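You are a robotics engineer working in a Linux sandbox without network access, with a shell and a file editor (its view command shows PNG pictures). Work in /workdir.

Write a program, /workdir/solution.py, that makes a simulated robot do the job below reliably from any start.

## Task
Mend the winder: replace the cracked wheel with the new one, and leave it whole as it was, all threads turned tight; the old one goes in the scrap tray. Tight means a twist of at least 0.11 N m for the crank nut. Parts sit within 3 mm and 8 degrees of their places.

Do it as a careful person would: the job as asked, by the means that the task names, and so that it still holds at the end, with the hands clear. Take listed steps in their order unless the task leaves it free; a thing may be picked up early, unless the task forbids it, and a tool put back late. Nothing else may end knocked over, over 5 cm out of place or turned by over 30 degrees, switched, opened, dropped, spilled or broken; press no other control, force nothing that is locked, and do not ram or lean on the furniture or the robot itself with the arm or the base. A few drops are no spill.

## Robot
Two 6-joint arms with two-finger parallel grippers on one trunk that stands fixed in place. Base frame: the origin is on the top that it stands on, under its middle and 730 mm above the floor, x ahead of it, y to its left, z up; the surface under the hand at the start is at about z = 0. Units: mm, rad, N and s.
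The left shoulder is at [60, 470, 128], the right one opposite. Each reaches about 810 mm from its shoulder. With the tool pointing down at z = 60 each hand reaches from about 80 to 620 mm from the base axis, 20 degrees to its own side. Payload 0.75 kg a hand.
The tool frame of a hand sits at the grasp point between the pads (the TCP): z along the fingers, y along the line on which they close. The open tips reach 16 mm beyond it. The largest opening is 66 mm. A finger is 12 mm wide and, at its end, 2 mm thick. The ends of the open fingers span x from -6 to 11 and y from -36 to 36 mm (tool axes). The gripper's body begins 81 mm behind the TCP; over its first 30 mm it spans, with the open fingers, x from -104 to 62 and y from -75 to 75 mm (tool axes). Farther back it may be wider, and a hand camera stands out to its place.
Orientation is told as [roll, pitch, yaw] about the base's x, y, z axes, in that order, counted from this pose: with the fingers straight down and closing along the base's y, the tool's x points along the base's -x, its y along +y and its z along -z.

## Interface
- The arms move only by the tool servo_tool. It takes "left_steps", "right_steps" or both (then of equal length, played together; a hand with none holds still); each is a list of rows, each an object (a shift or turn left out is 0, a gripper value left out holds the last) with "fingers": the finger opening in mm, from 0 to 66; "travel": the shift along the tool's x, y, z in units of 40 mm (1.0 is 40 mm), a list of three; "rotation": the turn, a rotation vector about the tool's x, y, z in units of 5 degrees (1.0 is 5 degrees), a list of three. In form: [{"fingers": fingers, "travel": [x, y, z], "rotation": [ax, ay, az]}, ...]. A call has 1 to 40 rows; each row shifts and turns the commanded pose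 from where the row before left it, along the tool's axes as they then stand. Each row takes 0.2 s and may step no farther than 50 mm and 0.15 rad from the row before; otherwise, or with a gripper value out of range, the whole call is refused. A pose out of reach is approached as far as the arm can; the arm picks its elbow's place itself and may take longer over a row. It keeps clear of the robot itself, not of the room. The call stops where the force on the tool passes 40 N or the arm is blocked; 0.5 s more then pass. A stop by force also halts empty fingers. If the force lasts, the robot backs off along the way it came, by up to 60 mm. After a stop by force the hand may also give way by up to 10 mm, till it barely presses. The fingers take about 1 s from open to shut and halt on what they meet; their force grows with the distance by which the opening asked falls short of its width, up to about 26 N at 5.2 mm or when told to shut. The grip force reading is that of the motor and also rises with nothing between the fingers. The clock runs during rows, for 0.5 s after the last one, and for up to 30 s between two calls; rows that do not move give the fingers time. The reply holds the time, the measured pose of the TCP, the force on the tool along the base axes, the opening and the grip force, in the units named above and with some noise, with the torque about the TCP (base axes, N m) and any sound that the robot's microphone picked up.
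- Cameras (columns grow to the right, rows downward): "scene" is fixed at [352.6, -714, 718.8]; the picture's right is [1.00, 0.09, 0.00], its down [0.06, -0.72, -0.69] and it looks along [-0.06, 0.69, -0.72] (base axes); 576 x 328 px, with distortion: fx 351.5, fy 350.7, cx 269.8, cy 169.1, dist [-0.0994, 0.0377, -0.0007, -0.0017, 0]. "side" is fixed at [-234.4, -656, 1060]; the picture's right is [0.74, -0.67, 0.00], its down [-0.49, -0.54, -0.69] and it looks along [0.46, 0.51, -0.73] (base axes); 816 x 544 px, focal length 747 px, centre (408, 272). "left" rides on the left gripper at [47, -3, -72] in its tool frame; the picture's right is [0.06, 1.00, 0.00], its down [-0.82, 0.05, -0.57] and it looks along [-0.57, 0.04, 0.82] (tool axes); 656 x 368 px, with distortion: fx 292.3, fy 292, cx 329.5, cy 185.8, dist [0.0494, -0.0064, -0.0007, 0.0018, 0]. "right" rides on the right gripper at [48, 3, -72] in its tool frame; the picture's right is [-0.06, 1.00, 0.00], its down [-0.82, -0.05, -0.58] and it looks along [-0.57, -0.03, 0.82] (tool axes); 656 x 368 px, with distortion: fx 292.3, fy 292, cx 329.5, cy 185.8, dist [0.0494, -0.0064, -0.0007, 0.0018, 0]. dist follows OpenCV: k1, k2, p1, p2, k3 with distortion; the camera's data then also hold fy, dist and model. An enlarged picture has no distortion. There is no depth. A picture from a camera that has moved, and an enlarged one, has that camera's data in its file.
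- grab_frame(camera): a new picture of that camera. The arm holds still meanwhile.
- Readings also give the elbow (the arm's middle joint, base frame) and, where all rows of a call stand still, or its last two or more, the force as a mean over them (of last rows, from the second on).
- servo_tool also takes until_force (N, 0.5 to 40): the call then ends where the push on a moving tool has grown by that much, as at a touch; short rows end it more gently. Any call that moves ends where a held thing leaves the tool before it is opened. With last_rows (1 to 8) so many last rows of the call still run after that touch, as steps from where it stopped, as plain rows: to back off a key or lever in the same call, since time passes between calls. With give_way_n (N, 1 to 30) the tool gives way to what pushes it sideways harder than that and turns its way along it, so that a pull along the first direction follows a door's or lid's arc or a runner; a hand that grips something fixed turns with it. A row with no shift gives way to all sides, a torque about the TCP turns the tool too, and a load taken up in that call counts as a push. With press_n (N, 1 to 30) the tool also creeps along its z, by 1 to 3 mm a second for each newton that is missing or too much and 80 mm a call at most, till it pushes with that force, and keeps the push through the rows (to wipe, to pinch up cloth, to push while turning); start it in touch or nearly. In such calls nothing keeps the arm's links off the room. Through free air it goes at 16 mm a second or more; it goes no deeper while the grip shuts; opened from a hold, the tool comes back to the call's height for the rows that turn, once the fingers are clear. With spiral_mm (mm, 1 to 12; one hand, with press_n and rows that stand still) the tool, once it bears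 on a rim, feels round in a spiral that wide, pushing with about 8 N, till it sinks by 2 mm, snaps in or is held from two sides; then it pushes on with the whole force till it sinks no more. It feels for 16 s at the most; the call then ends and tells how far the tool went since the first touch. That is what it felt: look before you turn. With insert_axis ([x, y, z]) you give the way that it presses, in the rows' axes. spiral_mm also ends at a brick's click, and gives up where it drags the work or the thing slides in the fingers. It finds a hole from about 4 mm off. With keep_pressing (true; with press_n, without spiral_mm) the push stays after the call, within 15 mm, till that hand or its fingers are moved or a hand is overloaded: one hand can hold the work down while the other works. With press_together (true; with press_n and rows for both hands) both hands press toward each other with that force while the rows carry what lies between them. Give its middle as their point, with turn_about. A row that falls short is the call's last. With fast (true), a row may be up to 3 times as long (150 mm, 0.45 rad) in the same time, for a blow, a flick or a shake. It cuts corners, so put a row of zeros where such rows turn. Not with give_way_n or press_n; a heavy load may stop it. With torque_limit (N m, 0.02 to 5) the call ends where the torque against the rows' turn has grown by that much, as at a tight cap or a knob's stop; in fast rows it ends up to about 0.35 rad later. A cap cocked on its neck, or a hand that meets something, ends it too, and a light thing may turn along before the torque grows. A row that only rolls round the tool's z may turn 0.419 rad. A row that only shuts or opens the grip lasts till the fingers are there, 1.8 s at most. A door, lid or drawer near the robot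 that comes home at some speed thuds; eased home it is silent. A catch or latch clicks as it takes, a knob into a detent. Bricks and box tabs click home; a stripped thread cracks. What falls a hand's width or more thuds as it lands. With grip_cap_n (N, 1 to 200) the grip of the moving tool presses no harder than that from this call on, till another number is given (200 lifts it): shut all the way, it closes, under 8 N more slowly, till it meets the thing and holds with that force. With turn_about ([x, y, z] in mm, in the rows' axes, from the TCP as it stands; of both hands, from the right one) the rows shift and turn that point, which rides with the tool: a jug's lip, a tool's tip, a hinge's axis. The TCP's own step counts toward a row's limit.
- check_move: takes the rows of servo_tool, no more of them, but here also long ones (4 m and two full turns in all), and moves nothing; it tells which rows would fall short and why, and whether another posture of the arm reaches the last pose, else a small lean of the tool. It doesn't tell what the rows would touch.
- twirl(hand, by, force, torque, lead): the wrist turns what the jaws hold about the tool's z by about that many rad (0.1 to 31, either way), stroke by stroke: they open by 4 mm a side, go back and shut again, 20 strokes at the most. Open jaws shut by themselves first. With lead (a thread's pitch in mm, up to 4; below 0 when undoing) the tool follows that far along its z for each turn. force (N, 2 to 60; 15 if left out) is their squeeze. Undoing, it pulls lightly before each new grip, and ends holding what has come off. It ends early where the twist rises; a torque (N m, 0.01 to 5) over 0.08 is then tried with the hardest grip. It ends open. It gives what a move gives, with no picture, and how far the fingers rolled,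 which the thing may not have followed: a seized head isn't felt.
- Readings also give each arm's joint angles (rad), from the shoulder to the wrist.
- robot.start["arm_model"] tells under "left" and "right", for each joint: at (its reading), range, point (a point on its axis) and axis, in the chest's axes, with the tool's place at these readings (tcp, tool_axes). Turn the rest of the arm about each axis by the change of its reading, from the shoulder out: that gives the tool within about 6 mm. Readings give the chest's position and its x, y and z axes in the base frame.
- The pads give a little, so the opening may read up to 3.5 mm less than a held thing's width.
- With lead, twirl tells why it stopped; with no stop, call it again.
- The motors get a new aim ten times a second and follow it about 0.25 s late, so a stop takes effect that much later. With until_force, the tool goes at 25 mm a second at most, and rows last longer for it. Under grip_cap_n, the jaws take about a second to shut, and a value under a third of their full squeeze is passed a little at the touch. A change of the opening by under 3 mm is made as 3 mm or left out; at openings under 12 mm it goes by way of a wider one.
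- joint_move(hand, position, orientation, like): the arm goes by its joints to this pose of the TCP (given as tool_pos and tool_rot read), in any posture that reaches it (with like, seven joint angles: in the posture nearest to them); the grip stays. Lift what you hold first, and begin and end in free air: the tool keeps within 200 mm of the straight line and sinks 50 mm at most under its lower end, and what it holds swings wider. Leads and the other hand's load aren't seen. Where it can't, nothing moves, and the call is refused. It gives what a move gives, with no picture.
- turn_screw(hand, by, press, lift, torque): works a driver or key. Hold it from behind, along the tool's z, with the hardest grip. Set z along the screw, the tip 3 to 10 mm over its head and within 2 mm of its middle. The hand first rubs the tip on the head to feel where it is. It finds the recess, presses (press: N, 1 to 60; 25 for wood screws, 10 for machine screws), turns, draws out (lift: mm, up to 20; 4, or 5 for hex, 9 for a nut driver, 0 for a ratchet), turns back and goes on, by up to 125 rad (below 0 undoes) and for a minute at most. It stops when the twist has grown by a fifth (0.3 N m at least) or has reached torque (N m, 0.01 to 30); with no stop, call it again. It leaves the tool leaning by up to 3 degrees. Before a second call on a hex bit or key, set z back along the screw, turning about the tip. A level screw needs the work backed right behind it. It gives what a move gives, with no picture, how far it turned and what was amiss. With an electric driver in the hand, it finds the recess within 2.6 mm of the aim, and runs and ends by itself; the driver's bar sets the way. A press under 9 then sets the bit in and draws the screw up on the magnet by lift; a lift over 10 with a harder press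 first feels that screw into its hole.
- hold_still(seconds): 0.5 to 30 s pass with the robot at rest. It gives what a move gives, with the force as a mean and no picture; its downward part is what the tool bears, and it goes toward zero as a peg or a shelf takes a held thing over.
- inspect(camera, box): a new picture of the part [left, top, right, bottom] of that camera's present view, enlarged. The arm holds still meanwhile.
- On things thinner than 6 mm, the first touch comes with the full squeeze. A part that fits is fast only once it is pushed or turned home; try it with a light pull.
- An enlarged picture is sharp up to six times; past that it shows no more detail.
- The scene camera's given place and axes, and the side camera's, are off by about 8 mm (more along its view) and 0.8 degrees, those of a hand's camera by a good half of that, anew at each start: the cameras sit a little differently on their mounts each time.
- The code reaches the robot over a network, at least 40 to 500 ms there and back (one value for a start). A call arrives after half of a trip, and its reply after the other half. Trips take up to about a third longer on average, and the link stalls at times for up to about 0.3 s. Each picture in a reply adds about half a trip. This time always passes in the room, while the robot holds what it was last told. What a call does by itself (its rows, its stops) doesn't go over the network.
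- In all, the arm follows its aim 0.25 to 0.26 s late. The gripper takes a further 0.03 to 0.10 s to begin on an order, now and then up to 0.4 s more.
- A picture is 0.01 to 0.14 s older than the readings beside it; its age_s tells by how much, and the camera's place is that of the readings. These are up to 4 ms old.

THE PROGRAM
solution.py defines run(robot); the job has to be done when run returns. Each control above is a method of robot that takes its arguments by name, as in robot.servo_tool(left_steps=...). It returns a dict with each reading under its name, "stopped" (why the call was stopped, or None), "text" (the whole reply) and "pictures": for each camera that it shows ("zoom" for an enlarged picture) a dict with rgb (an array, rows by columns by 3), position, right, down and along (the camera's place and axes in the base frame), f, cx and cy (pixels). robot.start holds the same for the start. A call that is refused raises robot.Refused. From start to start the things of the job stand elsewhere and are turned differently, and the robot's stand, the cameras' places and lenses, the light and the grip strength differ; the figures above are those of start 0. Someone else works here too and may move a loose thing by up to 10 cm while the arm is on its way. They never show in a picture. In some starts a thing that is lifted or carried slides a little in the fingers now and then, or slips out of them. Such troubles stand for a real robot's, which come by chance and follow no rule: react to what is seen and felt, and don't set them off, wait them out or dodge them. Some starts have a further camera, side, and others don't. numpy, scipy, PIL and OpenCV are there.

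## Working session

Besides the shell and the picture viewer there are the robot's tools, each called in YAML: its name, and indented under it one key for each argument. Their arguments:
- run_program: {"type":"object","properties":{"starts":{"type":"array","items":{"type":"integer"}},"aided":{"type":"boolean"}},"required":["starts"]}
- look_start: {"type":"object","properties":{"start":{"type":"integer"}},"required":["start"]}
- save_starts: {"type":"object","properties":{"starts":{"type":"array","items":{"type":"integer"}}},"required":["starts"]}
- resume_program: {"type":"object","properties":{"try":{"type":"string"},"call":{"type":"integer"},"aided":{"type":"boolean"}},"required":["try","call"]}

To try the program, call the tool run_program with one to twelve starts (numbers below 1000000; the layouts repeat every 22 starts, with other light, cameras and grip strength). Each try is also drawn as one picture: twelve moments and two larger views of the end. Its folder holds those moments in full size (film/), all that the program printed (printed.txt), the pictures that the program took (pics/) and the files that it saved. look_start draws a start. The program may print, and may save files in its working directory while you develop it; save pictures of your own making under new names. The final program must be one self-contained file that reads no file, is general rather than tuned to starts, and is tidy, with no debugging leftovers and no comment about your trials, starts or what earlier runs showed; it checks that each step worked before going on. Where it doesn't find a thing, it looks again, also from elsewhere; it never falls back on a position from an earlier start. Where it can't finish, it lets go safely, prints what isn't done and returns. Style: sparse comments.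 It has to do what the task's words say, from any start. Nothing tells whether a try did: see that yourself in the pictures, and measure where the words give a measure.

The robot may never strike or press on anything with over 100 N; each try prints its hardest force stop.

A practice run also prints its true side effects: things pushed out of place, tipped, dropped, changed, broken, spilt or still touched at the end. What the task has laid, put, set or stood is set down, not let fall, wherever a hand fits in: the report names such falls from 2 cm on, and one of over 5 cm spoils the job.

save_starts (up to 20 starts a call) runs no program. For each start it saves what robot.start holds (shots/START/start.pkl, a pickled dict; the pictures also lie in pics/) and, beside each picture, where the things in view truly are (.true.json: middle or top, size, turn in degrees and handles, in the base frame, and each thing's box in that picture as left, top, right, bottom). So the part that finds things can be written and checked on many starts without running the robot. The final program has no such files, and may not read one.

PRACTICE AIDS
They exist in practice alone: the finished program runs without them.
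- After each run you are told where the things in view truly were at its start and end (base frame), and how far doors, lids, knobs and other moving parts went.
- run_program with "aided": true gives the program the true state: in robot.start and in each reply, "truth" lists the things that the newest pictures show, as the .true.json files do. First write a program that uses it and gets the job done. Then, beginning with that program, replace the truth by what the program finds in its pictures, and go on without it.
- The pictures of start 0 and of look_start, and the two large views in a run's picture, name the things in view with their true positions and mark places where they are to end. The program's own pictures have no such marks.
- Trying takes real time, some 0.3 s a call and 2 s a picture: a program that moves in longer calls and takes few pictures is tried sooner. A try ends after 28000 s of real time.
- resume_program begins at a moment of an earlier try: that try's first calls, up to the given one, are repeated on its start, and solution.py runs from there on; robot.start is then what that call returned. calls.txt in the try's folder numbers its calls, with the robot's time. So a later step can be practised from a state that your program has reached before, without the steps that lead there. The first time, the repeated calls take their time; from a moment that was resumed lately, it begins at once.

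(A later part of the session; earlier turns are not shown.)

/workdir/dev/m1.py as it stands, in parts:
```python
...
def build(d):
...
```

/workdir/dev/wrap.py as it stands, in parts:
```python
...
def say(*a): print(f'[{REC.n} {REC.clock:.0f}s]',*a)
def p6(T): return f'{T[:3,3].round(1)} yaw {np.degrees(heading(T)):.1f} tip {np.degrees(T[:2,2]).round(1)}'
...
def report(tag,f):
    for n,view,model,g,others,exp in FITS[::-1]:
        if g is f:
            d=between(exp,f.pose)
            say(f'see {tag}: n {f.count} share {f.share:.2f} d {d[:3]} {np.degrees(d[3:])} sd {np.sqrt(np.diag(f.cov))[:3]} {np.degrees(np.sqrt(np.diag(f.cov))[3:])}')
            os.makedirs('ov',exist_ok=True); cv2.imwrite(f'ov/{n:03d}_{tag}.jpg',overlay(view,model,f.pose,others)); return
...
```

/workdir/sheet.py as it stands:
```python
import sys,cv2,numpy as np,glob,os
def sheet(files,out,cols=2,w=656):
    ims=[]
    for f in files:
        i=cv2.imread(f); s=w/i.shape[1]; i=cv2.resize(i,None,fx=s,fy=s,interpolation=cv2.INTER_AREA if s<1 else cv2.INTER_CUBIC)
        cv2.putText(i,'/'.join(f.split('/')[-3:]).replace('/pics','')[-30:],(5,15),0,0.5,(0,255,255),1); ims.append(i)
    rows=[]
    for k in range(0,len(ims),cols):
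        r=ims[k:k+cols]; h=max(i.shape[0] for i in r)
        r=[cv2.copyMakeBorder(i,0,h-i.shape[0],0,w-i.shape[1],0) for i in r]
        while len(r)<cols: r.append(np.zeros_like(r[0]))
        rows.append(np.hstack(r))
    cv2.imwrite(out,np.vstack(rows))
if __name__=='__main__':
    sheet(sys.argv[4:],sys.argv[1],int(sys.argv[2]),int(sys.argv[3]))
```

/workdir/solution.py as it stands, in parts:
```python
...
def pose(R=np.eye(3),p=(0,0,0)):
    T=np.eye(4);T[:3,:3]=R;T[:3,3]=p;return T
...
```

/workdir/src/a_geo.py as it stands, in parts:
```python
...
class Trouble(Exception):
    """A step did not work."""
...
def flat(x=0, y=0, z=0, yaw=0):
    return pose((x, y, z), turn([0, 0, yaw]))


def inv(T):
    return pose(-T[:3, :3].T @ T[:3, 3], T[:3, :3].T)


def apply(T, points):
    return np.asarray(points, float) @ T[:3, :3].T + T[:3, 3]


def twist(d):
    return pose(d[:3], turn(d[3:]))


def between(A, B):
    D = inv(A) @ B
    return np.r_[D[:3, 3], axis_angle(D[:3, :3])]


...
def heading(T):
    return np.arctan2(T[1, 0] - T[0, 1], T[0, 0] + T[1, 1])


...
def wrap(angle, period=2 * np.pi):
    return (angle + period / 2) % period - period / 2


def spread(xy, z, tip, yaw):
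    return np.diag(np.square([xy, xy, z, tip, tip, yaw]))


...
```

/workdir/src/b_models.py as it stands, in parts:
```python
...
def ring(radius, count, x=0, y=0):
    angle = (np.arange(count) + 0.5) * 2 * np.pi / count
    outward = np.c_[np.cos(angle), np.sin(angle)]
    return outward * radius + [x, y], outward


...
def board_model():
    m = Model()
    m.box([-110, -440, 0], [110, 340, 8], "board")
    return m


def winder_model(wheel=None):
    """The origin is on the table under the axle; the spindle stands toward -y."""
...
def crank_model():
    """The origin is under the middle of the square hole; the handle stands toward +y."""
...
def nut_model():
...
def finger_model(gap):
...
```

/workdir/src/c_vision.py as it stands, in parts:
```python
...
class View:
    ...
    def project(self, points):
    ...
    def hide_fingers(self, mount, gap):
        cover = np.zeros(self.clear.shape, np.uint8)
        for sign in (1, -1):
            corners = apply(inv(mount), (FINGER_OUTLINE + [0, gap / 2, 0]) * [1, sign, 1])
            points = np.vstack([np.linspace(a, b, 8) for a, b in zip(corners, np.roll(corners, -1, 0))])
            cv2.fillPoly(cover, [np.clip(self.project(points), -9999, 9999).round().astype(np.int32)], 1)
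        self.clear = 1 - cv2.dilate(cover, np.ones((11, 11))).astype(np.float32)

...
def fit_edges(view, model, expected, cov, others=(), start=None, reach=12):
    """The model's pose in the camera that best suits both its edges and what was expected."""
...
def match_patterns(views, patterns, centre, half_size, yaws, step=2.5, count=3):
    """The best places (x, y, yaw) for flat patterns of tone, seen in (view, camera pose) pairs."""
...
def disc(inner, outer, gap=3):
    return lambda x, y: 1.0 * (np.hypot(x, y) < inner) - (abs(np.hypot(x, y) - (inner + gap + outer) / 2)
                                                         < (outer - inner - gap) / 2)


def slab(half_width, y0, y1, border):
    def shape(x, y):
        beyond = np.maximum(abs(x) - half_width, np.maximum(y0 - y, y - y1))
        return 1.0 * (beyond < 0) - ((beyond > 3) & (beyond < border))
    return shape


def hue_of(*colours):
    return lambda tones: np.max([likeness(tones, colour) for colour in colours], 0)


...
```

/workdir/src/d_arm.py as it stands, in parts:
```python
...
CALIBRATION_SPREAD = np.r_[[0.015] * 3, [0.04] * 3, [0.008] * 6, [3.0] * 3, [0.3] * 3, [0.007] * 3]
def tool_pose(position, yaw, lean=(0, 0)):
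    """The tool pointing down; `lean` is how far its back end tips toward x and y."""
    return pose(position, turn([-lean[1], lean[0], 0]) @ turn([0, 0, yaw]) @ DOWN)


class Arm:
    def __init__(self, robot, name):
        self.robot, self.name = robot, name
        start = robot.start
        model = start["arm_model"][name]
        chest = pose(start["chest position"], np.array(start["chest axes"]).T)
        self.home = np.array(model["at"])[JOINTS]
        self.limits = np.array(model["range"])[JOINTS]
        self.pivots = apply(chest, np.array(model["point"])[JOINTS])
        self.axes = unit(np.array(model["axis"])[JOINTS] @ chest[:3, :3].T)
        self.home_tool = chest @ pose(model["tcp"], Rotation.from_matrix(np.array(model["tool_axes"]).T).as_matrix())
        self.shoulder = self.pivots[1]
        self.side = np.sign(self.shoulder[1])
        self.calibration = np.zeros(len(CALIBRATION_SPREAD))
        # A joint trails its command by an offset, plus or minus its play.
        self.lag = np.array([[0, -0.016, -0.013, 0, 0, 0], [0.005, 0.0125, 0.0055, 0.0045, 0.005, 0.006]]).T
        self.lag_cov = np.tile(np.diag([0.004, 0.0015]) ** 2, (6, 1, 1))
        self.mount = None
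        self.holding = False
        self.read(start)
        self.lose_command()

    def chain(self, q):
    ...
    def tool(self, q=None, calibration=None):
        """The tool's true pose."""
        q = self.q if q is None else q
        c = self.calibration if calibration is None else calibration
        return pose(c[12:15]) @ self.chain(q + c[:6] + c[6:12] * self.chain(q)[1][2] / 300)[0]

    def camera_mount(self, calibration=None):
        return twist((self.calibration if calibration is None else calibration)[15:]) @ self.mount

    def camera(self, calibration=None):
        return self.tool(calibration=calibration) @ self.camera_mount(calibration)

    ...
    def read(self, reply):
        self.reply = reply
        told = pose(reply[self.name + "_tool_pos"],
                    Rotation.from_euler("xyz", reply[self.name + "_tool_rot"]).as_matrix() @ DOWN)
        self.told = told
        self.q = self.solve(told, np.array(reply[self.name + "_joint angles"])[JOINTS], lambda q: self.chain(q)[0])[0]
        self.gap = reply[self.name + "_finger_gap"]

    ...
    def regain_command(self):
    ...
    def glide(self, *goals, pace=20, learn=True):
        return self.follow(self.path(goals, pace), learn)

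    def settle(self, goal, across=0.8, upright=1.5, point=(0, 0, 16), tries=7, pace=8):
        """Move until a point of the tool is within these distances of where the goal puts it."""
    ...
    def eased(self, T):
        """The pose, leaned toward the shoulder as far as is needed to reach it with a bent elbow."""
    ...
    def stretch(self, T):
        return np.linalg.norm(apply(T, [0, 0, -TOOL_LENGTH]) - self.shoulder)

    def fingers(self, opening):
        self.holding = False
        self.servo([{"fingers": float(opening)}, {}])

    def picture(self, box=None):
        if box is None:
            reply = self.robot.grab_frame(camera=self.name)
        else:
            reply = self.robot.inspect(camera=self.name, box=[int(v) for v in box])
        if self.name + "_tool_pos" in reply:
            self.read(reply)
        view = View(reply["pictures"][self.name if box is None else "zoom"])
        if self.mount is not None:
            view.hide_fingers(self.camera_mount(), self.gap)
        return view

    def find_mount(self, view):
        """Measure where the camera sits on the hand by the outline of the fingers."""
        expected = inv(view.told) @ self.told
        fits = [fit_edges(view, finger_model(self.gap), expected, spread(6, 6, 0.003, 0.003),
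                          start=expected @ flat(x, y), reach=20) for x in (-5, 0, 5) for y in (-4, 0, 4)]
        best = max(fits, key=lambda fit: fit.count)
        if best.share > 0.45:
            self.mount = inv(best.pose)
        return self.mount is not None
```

```bash
cd /workdir; python3 sheet.py pics/a.png 3 520 runs/006_start4/pics/0{04,06,13,21,23,29,45,49,59,62,66,72}_left.png; python3 sheet.py pics/b.png 3 520 runs/006_start4/pics/*zoom.png
```

```text
(no output)
```

View /workdir/pics/a.png

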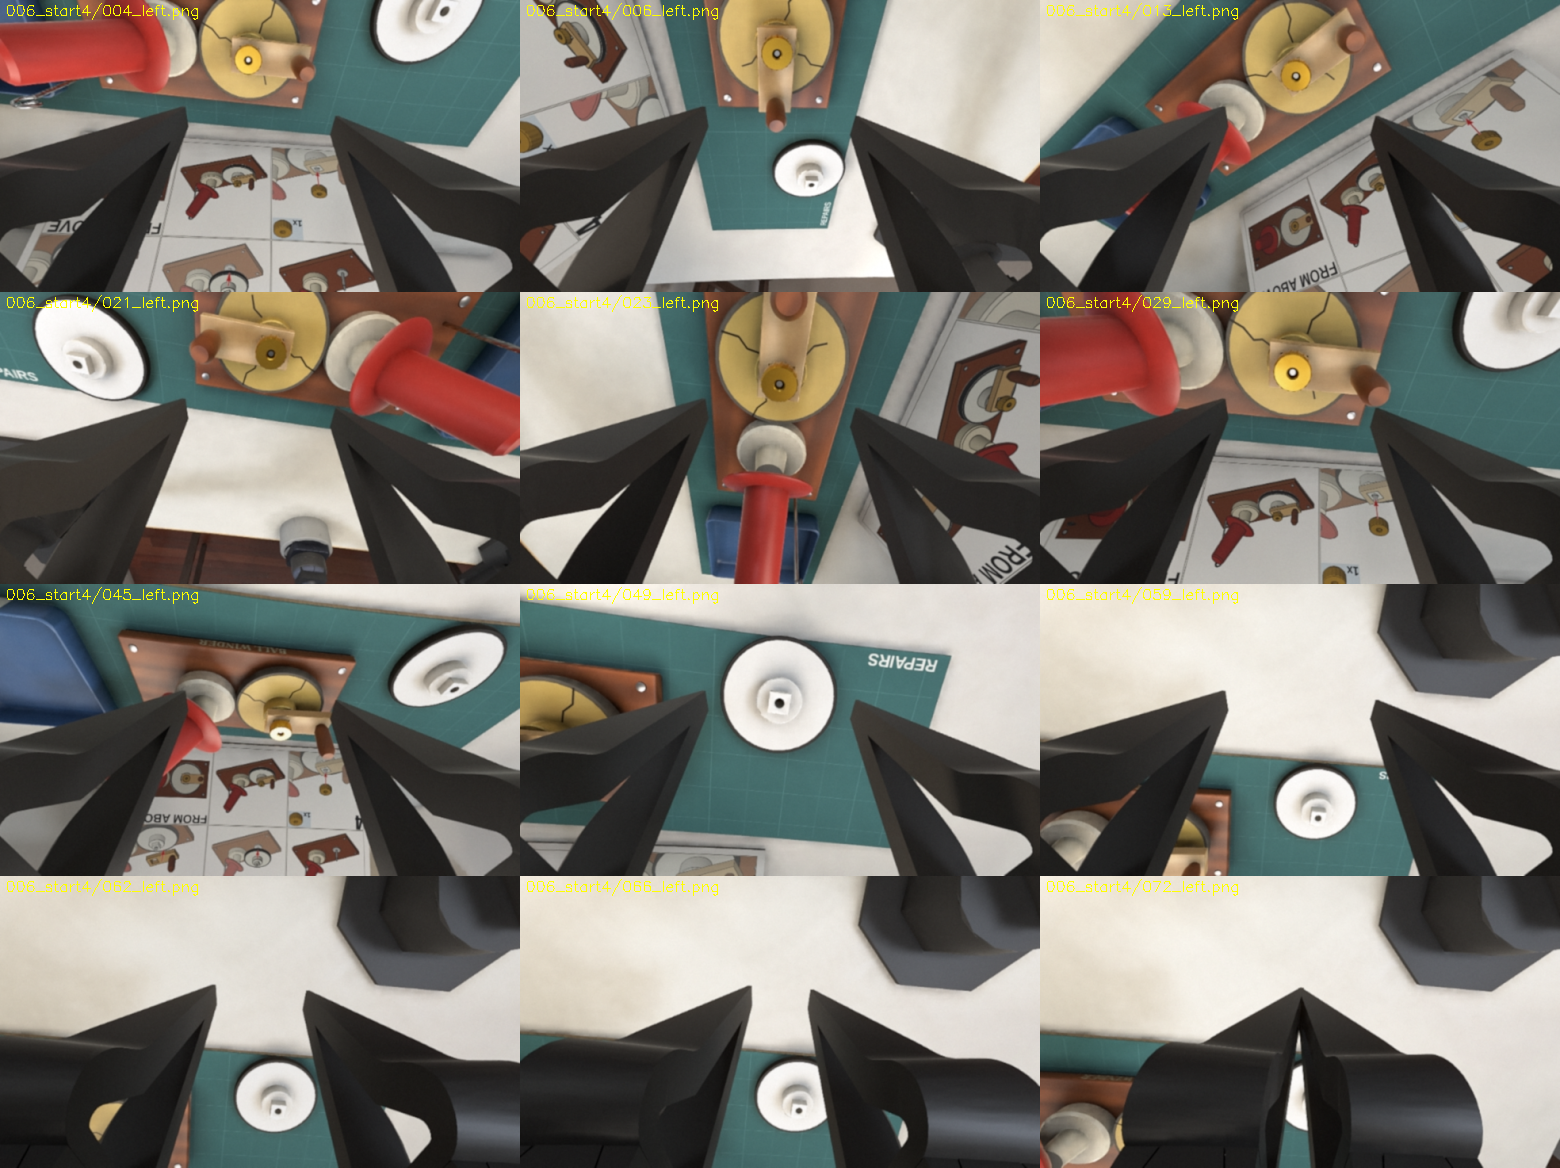

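View /workdir/pics/b.png

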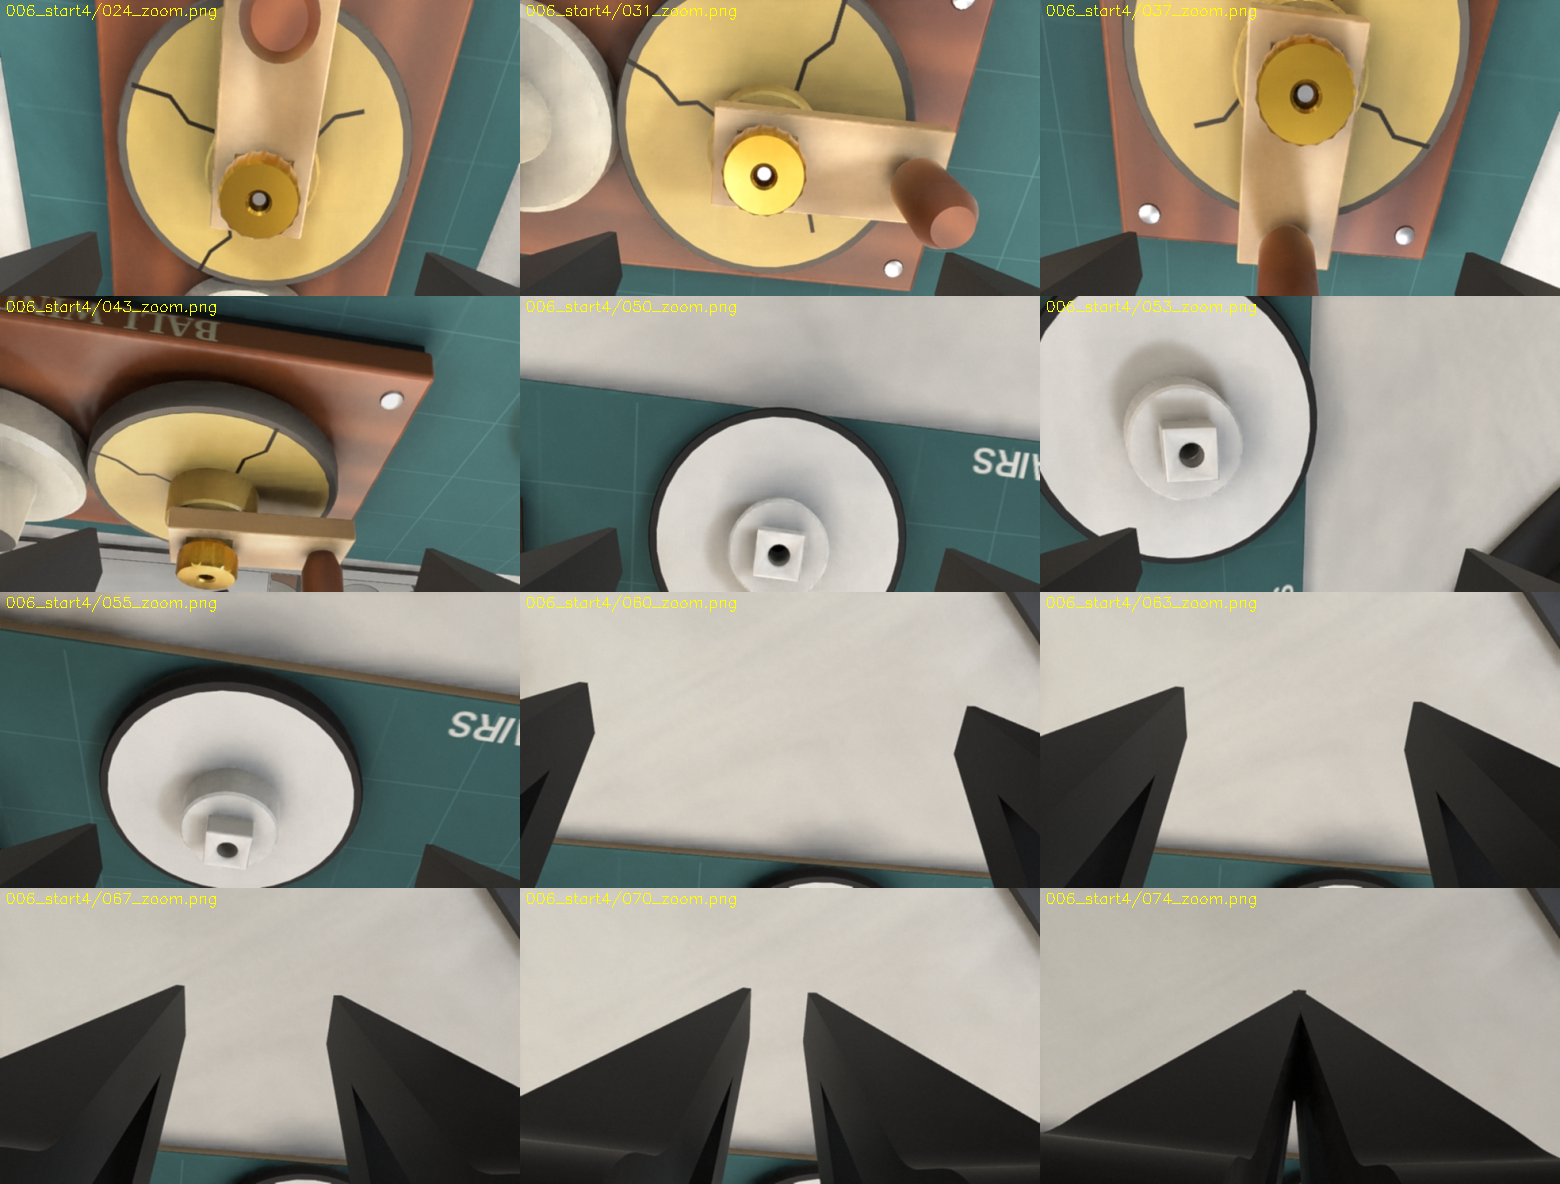

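```bash
cd /workdir; cat > dev/t9.py <<'EOF'
exec(''.join(open('../src/'+f).read() for f in ('a_geo.py','b_models.py','c_vision.py','d_arm.py')))
import pickle,json,glob,time
np.set_printoptions(precision=2,suppress=True,linewidth=200)
for s in range(40):
    st=pickle.load(open(f'../shots/{s}/start.pkl','rb'))
    class Rb: start=st
    out=[]
    for c in ('left','right'):
        v=View(st['pictures'][c]);a=Arm(Rb,c)
        expected = inv(v.told) @ a.told
        fits = [fit_edges(v, finger_model(a.gap), expected, spread(6, 6, 0.003, 0.003), start=expected @ flat(x, y), reach=20) for x in (-5, 0, 5) for y in (-4, 0, 4)]
        b=max(fits,key=lambda f:f.count)
        out.append(f'{b.share:.2f} {inv(expected)[:3,3]} {inv(b.pose)[:3,3]-inv(expected)[:3,3]}')
    print(s,*out, np.round(st['chest position']))
EOF
cd dev; python3 t9.py; cd ..; python3 sheet.py pics/a.png 2 656 shots/21/pics/000_left.png shots/21/pics/000_right.png
```

```text
0 0.83 [ 48.07  -3.75 -71.31] [-0.98  0.31  5.26] 0.65 [ 47.38   3.18 -71.7 ] [ 1.39  0.26 -2.25] [ -0.  -0. 128.]
1 1.00 [ 47.66  -3.72 -71.01] [-2.78  1.56  0.35] 0.83 [ 47.65   3.13 -71.88] [0.26 3.66 0.13] [ -0.   0. 128.]
2 0.75 [ 48.93  -3.15 -70.98] [ 2.39 -1.65  2.31] 0.78 [ 47.13   3.52 -71.53] [ 3.07  2.87 -2.42] [  0.  -0. 128.]
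3 0.75 [ 47.18  -2.25 -71.1 ] [-2.84 -2.32 -5.58] 0.66 [ 47.58   2.45 -71.9 ] [ 0.4   3.36 -2.38] [  0.   0. 128.]
4 0.87 [ 47.79  -4.08 -70.98] [ 6.37  1.45 -5.99] 0.74 [ 47.76   3.06 -71.72] [ 0.7  -1.42 -7.81] [  0.  -0. 128.]
5 0.68 [ 46.82  -2.15 -71.03] [ 3.75 -4.75 -0.31] 0.58 [ 47.49   2.37 -71.59] [-4.27 -0.01  4.93] [  0.   0. 128.]
6 0.79 [ 46.97  -4.09 -71.12] [ 4.44 -1.69 -4.68] 0.55 [ 47.99   3.51 -71.59] [-7.32 -4.33  2.98] [  0.   0. 128.]
7 0.86 [ 47.74  -2.32 -71.18] [ 5.21 -3.5  -2.25] 0.98 [ 47.08   2.91 -71.9 ] [ 1.71 -4.84  7.71] [  0.  -0. 128.]
8 0.71 [ 48.48  -2.53 -71.08] [-0.17 -4.51  2.22] 0.66 [ 47.18   2.73 -71.71] [-2.13  1.17 -0.92] [  0.  -0. 128.]
9 0.81 [ 48.39  -3.32 -71.18] [-3.91 -0.97  2.5 ] 0.83 [ 47.29   3.38 -71.56] [-2.1  -1.67  3.8 ] [  0.   0. 128.]
10 0.82 [ 47.43  -2.25 -71.3 ] [-3.91 -3.31 -1.58] 0.81 [ 47.62   2.38 -71.39] [-3.73  3.86  5.69] [ -0.   0. 128.]
11 0.96 [ 47.59  -1.41 -70.98] [2.68 0.84 2.65] 0.83 [ 47.18   2.18 -71.59] [ 1.99 -1.45 -2.5 ] [ -0.   0. 128.]
12 0.64 [ 48.07  -3.74 -70.89] [-4.66  2.01  6.15] 0.46 [ 47.52   3.34 -71.62] [-4.62 -4.97  8.46] [ -0.   0. 128.]
13 1.00 [ 48.3   -2.9  -71.02] [-2.8  -0.83  1.05] 0.60 [ 47.02   3.06 -71.61] [ 0.7  -0.9  -2.65] [ -0.   0. 128.]
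14 0.73 [ 48.33  -3.66 -70.97] [ 5.91  3.56 -9.62] 0.58 [ 47.31   3.31 -71.52] [-0.58  0.51 -1.56] [  0.   0. 128.]
15 0.74 [ 47.26  -3.92 -71.12] [ 1.29 -1.36 -2.54] 0.65 [ 47.79   3.01 -71.8 ] [-2.45  4.05  5.13] [ -0.  -0. 128.]
16 0.81 [ 48.39  -3.36 -71.1 ] [-5.64 -2.09  1.95] 0.94 [ 47.37   2.82 -71.6 ] [-9.74  2.91  6.68] [ -0.  -0. 128.]
17 0.63 [ 48.47  -3.55 -70.99] [-1.03  6.38 -3.45] 0.99 [ 47.28   3.32 -71.6 ] [-0.01  1.04  1.62] [ -0.  -0. 128.]
18 0.98 [ 46.28  -2.79 -71.21] [ 1.66 -4.21 -0.1 ] 0.97 [ 47.88   2.68 -71.59] [-1.67  0.8   3.28] [  0.  -0. 128.]
19 0.99 [ 48.05  -4.11 -71.13] [ 2.5  -0.83 -1.47] 0.80 [ 47.42   3.56 -71.72] [-0.38 -2.74 -4.39] [ -0.  -0. 128.]
20 0.99 [ 47.79  -3.54 -71.29] [-0.32  0.67 -0.31] 0.97 [ 47.67   3.16 -71.81] [ 3.77  0.51 -7.65] [  0.  -0. 128.]
21 0.82 [ 47.79  -1.7  -71.07] [-5.78  1.12  6.48] 0.33 [ 47.29   2.3  -71.66] [-2.99  8.08 -3.83] [  0.   0. 128.]
22 0.61 [ 48.48  -2.33 -70.88] [ 0.41  1.51 -1.11] 0.66 [ 46.94   2.76 -71.78] [-3.84  5.82  5.64] [ -0.   0. 128.]
23 1.00 [ 46.93  -3.25 -71.5 ] [ 2.46  3.22 -5.62] 0.84 [ 47.8    2.78 -71.98] [ 2.67 -5.44  4.09] [  0.  -0. 128.]
24 0.71 [ 45.96  -3.56 -69.62] [  8.97   0.89 -10.25] 0.50 [ 47.98   3.17 -71.71] [ 2.07 -3.97  4.59] [ -0.  -0. 128.]
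25 0.92 [ 46.7   -3.58 -71.26] [1.88 5.45 3.63] 0.66 [ 47.78   3.06 -71.6 ] [  3.23   2.41 -10.61] [  0.   0. 128.]
26 0.81 [ 48.3   -2.98 -71.36] [-3.76  1.19 -1.69] 0.67 [ 47.13   2.97 -71.52] [-4.6   0.25  4.66] [ -0.   0. 128.]
27 0.75 [ 47.38  -2.3  -71.1 ] [ 1.65  0.39 -9.31] 0.77 [ 47.77   2.67 -71.49] [ 0.07 -0.2  -4.06] [  0.  -0. 128.]
28 0.63 [ 46.89  -1.6  -71.09] [-2.04  2.4   0.13] 0.74 [ 47.53   2.3  -71.58] [-4.44  1.8   0.21] [  0.   0. 128.]
29 0.76 [ 46.85  -2.2  -71.39] [-4.24 -1.05  1.38] 0.89 [ 47.74   2.31 -71.58] [-1.84 -0.89 -1.19] [  0.  -0. 128.]
30 0.83 [ 47.43  -4.05 -71.22] [-3.05  0.7  10.06] 0.97 [ 47.67   3.47 -71.8 ] [-0.53  0.31  6.28] [ -0.  -0. 128.]
31 0.80 [ 46.63  -3.98 -71.12] [-5.14 -3.62  2.59] 0.70 [ 48.22   3.24 -71.5 ] [-7.08 -4.78  6.26] [  0.  -0. 128.]
32 0.77 [ 47.33  -1.75 -71.19] [-2.95  0.11  2.27] 1.00 [ 47.28   2.26 -71.6 ] [ 6.49  5.03 -5.42] [  0.   0. 128.]
33 0.92 [ 48.24  -2.91 -71.19] [1.68 0.62 3.3 ] 0.94 [ 47.43   2.84 -71.69] [ 7.16  3.15 -2.32] [ -0.   0. 128.]
34 0.66 [ 46.33  -2.8  -70.9 ] [ 2.81  0.1  -4.87] 0.64 [ 48.01   2.68 -71.72] [ 0.79  1.28 -6.88] [  0.  -0. 128.]
35 0.81 [ 48.    -4.   -71.29] [ 1.97 -0.97  5.28] 0.98 [ 47.46   3.54 -71.7 ] [-5.05  0.43  4.07] [  0.  -0. 128.]
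36 0.84 [ 48.8   -3.04 -71.16] [-4.82  1.75  4.27] 0.66 [ 47.16   3.36 -71.52] [ 7.12 -4.48 -2.39] [ -0.  -0. 128.]
37 0.93 [ 48.17  -2.67 -71.4 ] [-0.73 -1.51  6.52] 0.66 [ 47.34   2.74 -71.7 ] [-2.56 -0.48 -0.95] [ -0.  -0. 128.]
38 0.72 [ 47.39  -1.88 -71.09] [-5.89 -1.35  4.59] 0.75 [ 47.28   2.48 -71.69] [-7.4  -2.51  7.7 ] [  0.   0. 128.]
39 0.63 [ 48.77  -2.67 -70.97] [ 1.35 -2.31 -5.52] 0.67 [ 46.78   2.87 -71.91] [ 1.73 -0.36  1.48] [ -0.  -0. 128.]
```

View /workdir/pics/a.png

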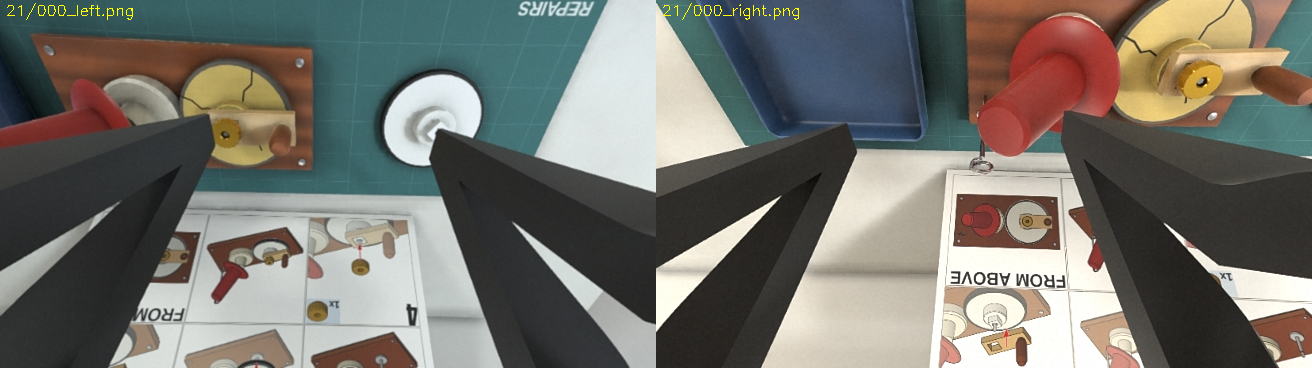

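```bash
cd /workdir; python3 - <<'EOF'
import re
s=open('src/d_arm.py').read()
s=s.replace("""        self.mount = None
        self.holding = False
        self.read(start)
""","""        self.holding = False
        self.read(start)
        self.mount = inv(self.told) @ View(start["pictures"][name]).told
""")
s=s.replace("""        if self.mount is not None:
            view.hide_fingers(self.camera_mount(), self.gap)
        return view
""","""        view.hide_fingers(self.camera_mount(), self.gap)
        return view
""")
i=s.index("    def find_mount")
s=s[:i]+'''    def find_mount(self):
        """Measure where the camera sits on the hand by the outline of the fingers."""
        view = self.picture((120, 50, 540, 286))
        view.clear[:] = 1
        expected = inv(view.told) @ self.told
        fits = [fit_edges(view, finger_model(self.gap), expected, spread(6, 6, 0.003, 0.003),
                          start=expected @ flat(x, y), reach=28) for x in (-7, 0, 7) for y in (-5, 0, 5)]
        best = max(fits, key=lambda fit: fit.count)
        report('mount', best); say('mount', inv(expected)[:3, 3], inv(best.pose)[:3, 3])  # dev
        if best.share > 0.7:
            self.mount = inv(best.pose) @ inv(view.told) @ self.told @ self.mount
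        return best.share > 0.7


'''
open('src/d_arm.py','w').write(s)
EOF
python3 - <<'EOF'
import json
for f in ('023_left','024_zoom','060_zoom'):
    print(json.load(open(f'/workdir/runs/006_start4/pics/{f}.json')))
EOF
grep -n "inspect\|grab" runs/006_start4/calls.txt | head
```

```text
{'position': [370.5, 186.6, 224.9], 'right': [0.9984, 0.056, 0.0088], 'down': [0.0407, -0.8155, 0.5773], 'along': [0.0395, -0.576, -0.8165], 'f': 292.3, 'cx': 329.5, 'cy': 185.8, 'fy': 292.0, 'dist': [0.0494, -0.0064, -0.0007, 0.0018, 0], 'model': 'radial', 'age_s': 0.098}
{'position': [370.5, 186.6, 224.9], 'right': [0.9984, 0.056, 0.0087], 'down': [0.0407, -0.8156, 0.5772], 'along': [0.0394, -0.576, -0.8166], 'f': 647.1, 'cx': 331.9, 'cy': 405.3, 'age_s': 0.089}
{'position': [142.2, 272.0, 267.5], 'right': [-0.0581, 0.9981, 0.0189], 'down': [0.9431, 0.0487, 0.3289], 'along': [0.3274, 0.037, -0.9441], 'f': 744.7, 'cx': 327.5, 'cy': 243.9, 'age_s': 0.101}
3:3 5.3 s grab_frame
5:5 8.9 s grab_frame
7:7 11.4 s grab_frame
9:9 13.8 s grab_frame
11:11 16.2 s grab_frame
13:13 18.6 s grab_frame
15:15 21.0 s grab_frame
17:17 23.4 s grab_frame
19:19 27.0 s grab_frame
20:20 27.3 s inspect
```

```bash
cd /workdir; sed -i 's/self.mount = inv(best.pose) @ inv(view.told) @ self.told @ self.mount/self.mount = inv(best.pose)/' src/d_arm.py
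cat > src/e_world.py <<'EOF'
# ---------------------------------------------------------------- what is known

class Thing:
    def __init__(self, name, model, patterns=(), yaws=(0.0,)):
        self.name, self.model, self.patterns, self.yaws = name, model, patterns, yaws
        self.pose = None


class World:
    """A Kalman filter over the poses of the things and the calibration of the arms."""

    def __init__(self, arms, things):
        self.arms, self.things = arms, things
        sizes = [len(CALIBRATION_SPREAD)] * len(arms) + [6] * len(things)
        self.slot = {item: slice(end - size, end) for item, size, end in zip(arms + things, sizes, np.cumsum(sizes))}
        self.cov = np.zeros((sum(sizes), sum(sizes)))
        self.last_posture = {arm: arm.q for arm in arms}
        for arm in arms:
            self.loosen(arm, np.diag(CALIBRATION_SPREAD ** 2))

    def loosen(self, item, cov):
        slot = self.slot[item]
        self.cov[slot, slot][:len(cov), :len(cov)] += cov

    def put(self, thing, T, cov):
        thing.pose = T
        self.cov[self.slot[thing], :] = self.cov[:, self.slot[thing]] = 0
        self.loosen(thing, cov)

    def scene(self, arm, without=None):
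        to_camera = inv(arm.camera())
        return [(t.model, to_camera @ t.pose) for t in self.things if t is not without and t.pose is not None]

    def expect(self, arm, thing):
        """The thing's pose in the camera, and how that changes with the filter's state."""
        moved = np.linalg.norm(arm.q - self.last_posture[arm])
        self.last_posture[arm] = arm.q
        self.loosen(arm, np.eye(6) * (0.003 * min(moved, 0.7)) ** 2)
        expected = inv(arm.camera()) @ thing.pose
        slope = np.zeros((6, len(self.cov)))
        slope[:, self.slot[thing]] = np.eye(6)
        for i, nudge in enumerate(np.diag(CALIBRATION_SPREAD * 1e-3)):
            nudged = inv(arm.camera(arm.calibration + nudge)) @ thing.pose
            slope[:, self.slot[arm].start + i] = between(expected, nudged) / nudge[i]
        return expected, slope, slope @ self.cov @ slope.T + spread(0.1, 0.1, 0.0005, 0.0005)

    def correct(self, arm, thing, fit):
        for last in (False, True):
            expected, slope, cov = self.expect(arm, thing)
            gain = self.cov @ slope.T @ np.linalg.inv(cov)
            change = gain @ between(expected, fit.pose)
            for each in self.arms:
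                each.calibration = each.calibration + change[self.slot[each]]
            for each in self.things:
                if each.pose is not None:
                    each.pose = each.pose @ twist(change[self.slot[each]])
            if last:
                self.cov -= gain @ (cov - fit.cov) @ gain.T

    def observe(self, arm, view, thing, places=(), reach=12, least=0.55):
        """Fit the thing from where it is expected and from other places; learn from a good fit."""
        expected, _, cov = self.expect(arm, thing)
        others, to_camera = self.scene(arm, thing), inv(arm.camera())
        starts = [expected] + [to_camera @ place for place in places]
        fit = max((fit_edges(view, thing.model, expected, cov, others, start, reach) for start in starts),
                  key=lambda f: f.count * f.share)
        report(thing.name, fit)  # dev
        if fit.share < least or fit.count < 20:
            return False
        self.correct(arm, thing, fit)
        say('   ', thing.name, p6(thing.pose), '| tool', p6(arm.tool()))  # dev
        return True


EOF
cat > src/f_job.py <<'EOF'
# ---------------------------------------------------------------- the job

QUARTER = np.pi / 2
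WINDER_PATTERNS = [(26, 190, hue_of("plate", "yellow", "red"), slab(65, -175, 75, 35)),
                   (42, 80, hue_of("yellow", "wood"), disc(50, 75))]


def zoom_box(arm, view, points, margin=14):
    pixels = view.project(apply(inv(arm.camera()), points))
    low, high = pixels.min(0) - margin, pixels.max(0) + margin
    half = np.maximum((high - low) / 2, [55, 31])
    half = np.maximum(half, half[::-1] * [1.2, 0.56])
    half = np.minimum(half, view.size / 2)
    middle = np.clip((low + high) / 2, half, view.size - half)
    return np.r_[middle - half, middle + half].round()


class Job:
    def __init__(self, robot):
        self.robot = robot
        self.left, self.right = self.arms = [Arm(robot, "left"), Arm(robot, "right")]
        self.lens = {arm: View(robot.start["pictures"][arm.name]) for arm in self.arms}
        self.board = Thing("board", board_model())
        self.winder = Thing("winder", winder_model("yellow"), WINDER_PATTERNS, np.radians(np.arange(-180, 180, 10)))
        self.nut = Thing("nut", nut_model())
        self.crank = Thing("crank", crank_model())
        self.world = World(self.arms, [self.board, self.winder, self.nut, self.crank])

    def rest_pose(self, arm, height=100):
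        return tool_pose((125, 290 * arm.side, height), -QUARTER * arm.side)

    def on_winder(self, x=0, y=0, z=0, yaw=0):
        return flat(*self.winder.pose[:2, 3], 0, heading(self.winder.pose)) @ flat(x, y, z, yaw)

    def over_axle(self, z, yaw, x=0, y=0):
        at = self.on_winder(x, y, z, yaw)
        return tool_pose(at[:3, 3], heading(at))

    def zoom(self, arm, at, radius, height=0):
        rim = np.c_[ring(radius, 8)[0], np.zeros(8)]
        return arm.picture(zoom_box(arm, self.lens[arm], apply(at, np.vstack([rim, rim + [0, 0, height]]))))

    def survey(self):
        views = [(View(self.robot.start["pictures"]["scene"]),) * 1]
        views = [(views[0][0], views[0][0].told)]
        for arm in self.arms:
            self.lens[arm].hide_fingers(arm.mount, arm.gap)
            views.append((self.lens[arm], arm.camera()))
        score, x, y, yaw = match_patterns(views, self.winder.patterns, (340, 50), 250, self.winder.yaws, 5, 1)[0]
        say('start', score, x, y, yaw)  # dev
        self.world.put(self.winder, flat(x, y, 0, yaw), spread(20, 0.01, 1e-4, 0.12))
        for arm in self.arms:
            arm.regain_command()
            arm.glide(self.rest_pose(arm, 230), self.rest_pose(arm), pace=35)
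            if not arm.find_mount():
                raise Trouble("mount")
        self.hand = arm = min(self.arms, key=lambda a: a.stretch(self.over_axle(90, 0)))
        arm.glide(self.rest_pose(arm, 220), arm.eased(self.over_axle(220, -QUARTER * arm.side)), pace=35)
        view = arm.picture()
        places = match_patterns([(view, arm.camera())], self.winder.patterns, self.winder.pose[:2, 3], 70,
                                yaw + np.radians(np.arange(-20, 21, 4)), count=1)
        say(places)  # dev
        self.dress()
        if not self.world.observe(arm, view, self.winder, [flat(x, y, 0, yaw) for _, x, y, yaw in places], 28, 0.4):
            raise Trouble("winder")
        self.dress()
        self.world.observe(arm, view, self.winder)

    def dress(self):
        self.world.put(self.board, self.on_winder(), spread(0, 0, 0, 0))
        self.world.put(self.crank, self.on_winder(z=CRANK_SEAT), spread(1.5, 1, 0.04, 0.1))
        self.world.put(self.nut, self.on_winder(z=NUT_SEAT), spread(1.5, 1.5, 0.01, 0.01))


def run(robot):
    job = Job(robot)
    job.survey()
    arm, w = job.hand, job.world
    yaw = -QUARTER * arm.side
    arm.fingers(36)
    for z, y in ((160, yaw + arm.side * 1.0), (135, yaw)):
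        arm.glide(arm.eased(job.over_axle(z, y)))
        w.observe(arm, arm.picture(), job.winder)
        job.dress()
    view = job.zoom(arm, job.nut.pose, 20, 14)
    w.observe(arm, view, job.nut)
    say('nut on winder', p6(inv(job.winder.pose) @ job.nut.pose))
    for z in (106, 89):
        goal = job.over_axle(z, yaw)
        ok = arm.settle(goal)
        say('settled', ok, between(goal, arm.tool()), arm.lag.T * 1000)
        w.observe(arm, job.zoom(arm, job.nut.pose, 20, 14), job.nut)
    w.observe(arm, arm.picture(), job.winder)
    say('before', between(goal, arm.tool()))
    for i in range(4):
        r = robot.twirl(hand=arm.name, by=-2 * np.pi * (1 if i == 0 else 2), lead=-1.0, force=15)
        arm.read(r)
        say(r['text'])
        say(p6(inv(job.winder.pose) @ arm.tool()))
        w.loosen(job.winder, spread(2, 0, 0, 0.03))
        w.observe(arm, arm.picture(), job.winder)
        w.put(job.nut, job.on_winder(z=NUT_SEAT + 2 * i), spread(1.5, 4, 0.01, 0.01))
        w.observe(arm, job.zoom(arm, job.nut.pose, 20, 14), job.nut)
EOF
cat > build.sh <<'EOF'
#!/bin/bash
# build.sh [final]
cd /workdir
if [ "$1" = final ]; then cat src/[a-f]_*.py | grep -v '# dev$' > solution.py
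else cat src/[a-f]_*.py dev/wrap.py $1 > solution.py; fi
python3 -m py_compile solution.py && wc -l solution.py
EOF
chmod +x build.sh; ./build.sh
```

```text
927 solution.py
```

run_program:
  starts: [4]

```text
start 4: the program ran to its end; ended at 284 s after 38 calls; force stops 0; side effects: none; picture: runs/007_start4/film.png
truly, at the start (base frame, mm): new wheel middle [317.0, 324.0, 27.0], turned 179.0 degrees; crank middle [372.0, 162.0, 84.0], turned 90.0 degrees; crank nut middle [372.0, 140.0, 76.0], turned -90.0 degrees; cracked wheel middle [372.0, 140.0, 49.0], turned -90.0 degrees; scrap tray top [372.0, -160.0, 12.0], turned -90.0 degrees; winder base middle [372.0, 90.0, 87.0], turned -90.0 degrees; scrap tray middle [372.0, -160.0, 23.0], turned -90.0 degrees; parts board middle [372.0, 90.0, 4.0], turned -90.0 degrees; winder leaflet middle [604.0, 120.0, 133.0], turned -88.0 degrees
truly, at the end (base frame, mm): new wheel middle [317.0, 324.0, 27.0], turned 179.0 degrees; crank middle [367.0, 164.0, 84.0], turned 96.0 degrees; crank nut middle [447.0, 190.0, 15.0], turned 122.0 degrees; cracked wheel middle [369.0, 141.0, 49.0], turned -84.0 degrees; scrap tray top [372.0, -160.0, 12.0], turned -90.0 degrees; winder base middle [370.0, 91.0, 87.0], turned -89.0 degrees; parts board middle [372.0, 90.0, 4.0], turned -90.0 degrees; winder leaflet middle [604.0, 120.0, 133.0], turned -88.0 degrees; scrap tray middle [372.0, -160.0, 23.0], turned -90.0 degrees
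e: 0.1
left_joint angles: [0.843, 0.367, 0.0, 1.517, -0.044, 1.223, 1.237]
left_elbow: [169.0, 348.0, 387.0]
right_tool_pos: [124.9, -288.9, 101.5]
right_tool_rot: [-0.002, -0.003, 1.581]
right_force: [-1.1, 0.2, -0.5]
right_mean force: [0.03, -0.01, -0.04]
right_torque: [-0.03, 0.0, -0.03]
right_finger_gap: 66.0
right_grasp_force: 0.1
right_joint angles: [1.227, -0.469, 0.0, 2.456, 0.0, 1.152, -0.356]
right_elbow: [31.9, -547.9, 422.9]
chest position: [0.1, -0.1, 128.0]
chest axes: [[1.0, 0.0, 0.0], [0.0, 1.0, 0.0], [0.0, 0.0, 1.0]]
fingers rolled: -12.566
strokes: 5
[33 217s] [-0.3  0.6 96.1] yaw 70.4 tip [0.5 0.5]
   [34] grab_frame > None taken
[34 217s] see winder: n 134 share 0.90 d [-0.99  0.64 -0.01] [ 0.01 -0.01  0.23] sd [0.09 0.1  0.12] [0.1  0.09 0.09]
[34 217s]     winder [359.4 138.1   0. ] yaw -1.6 tip [-0. -0.] | tool [360.1 138.   96.2] yaw 67.7 tip [0.5 0.5]
[35 217s] see nut: n 26 share 0.57 d [ 0.34 -0.03  1.61] [ 0.03 -0.03  0.01] sd [0.17 0.13 0.38] [0.51 0.56 1.84]
[35 217s]     nut [359.6 138.1  74.6] yaw -1.6 tip [-0. -0.] | tool [359.9 138.   96.2] yaw 68.1 tip [0.5 0.5]
   [36] twirl > the grip shut on nothing fingers rolled: -10.821 | strokes: 4 | stopped: the grip shut on nothing
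[36 283s] clock: 283.1
left_tool_pos: [367.9, 133.5, 95.8]
left_tool_rot: [0.063, -0.029, -1.39]
left_force: [-0.4, -0.4, -0.1]
left_mean force: [0.14, -0.44, 0.47]
left_torque: [0.04, 0.04, -0.02]
left_finger_gap: 0.0
left_grasp_force: 18.4
left_joint angles: [0.846, 0.354, 0.0, 1.536, -0.042, 1.196, -0.527]
left_elbow: [165.9, 350.0, 388.9]
right_tool_pos: [124.9, -288.9, 101.4]
right_tool_rot: [-0.002, -0.002, 1.581]
right_force: [-0.6, -1.0, -0.6]
right_mean force: [0.08, 0.15, 0.09]
right_torque: [0.03, -0.02, 0.03]
right_finger_gap: 66.0
right_grasp_force: 0.1
right_joint angles: [1.227, -0.469, 0.0, 2.456, 0.0, 1.152, -0.356]
right_elbow: [31.9, -547.9, 422.9]
chest position: [0.1, -0.1, 128.0]
chest axes: [[1.0, 0.0, 0.0], [0.0, 1.0, 0.0], [0.0, 0.0, 1.0]]
fingers rolled: -10.821
strokes: 4
stopped: the grip shut on nothing
[36 283s] [-0.3 -1.8 97.1] yaw 33.8 tip [ 1.3 -0.5]
   [37] grab_frame > None taken
[37 283s] see winder: n 105 share 0.92 d [-0.08 -0.19  0.11] [ 0.06 -0.04  0.07] sd [0.08 0.21 0.17] [0.14 0.14 0.15]
[37 283s]     winder [359.  137.8   0. ] yaw -1.3 tip [-0. -0.] | tool [358.9 136.2  97. ] yaw 28.2 tip [ 1.2 -0.6]
[38 283s] see nut: n 6 share 0.21 d [0.08 0.34 0.05] [ 0.01 -0.    0.02] sd [0.39 0.93 2.43] [0.59 0.59 1.82]
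```

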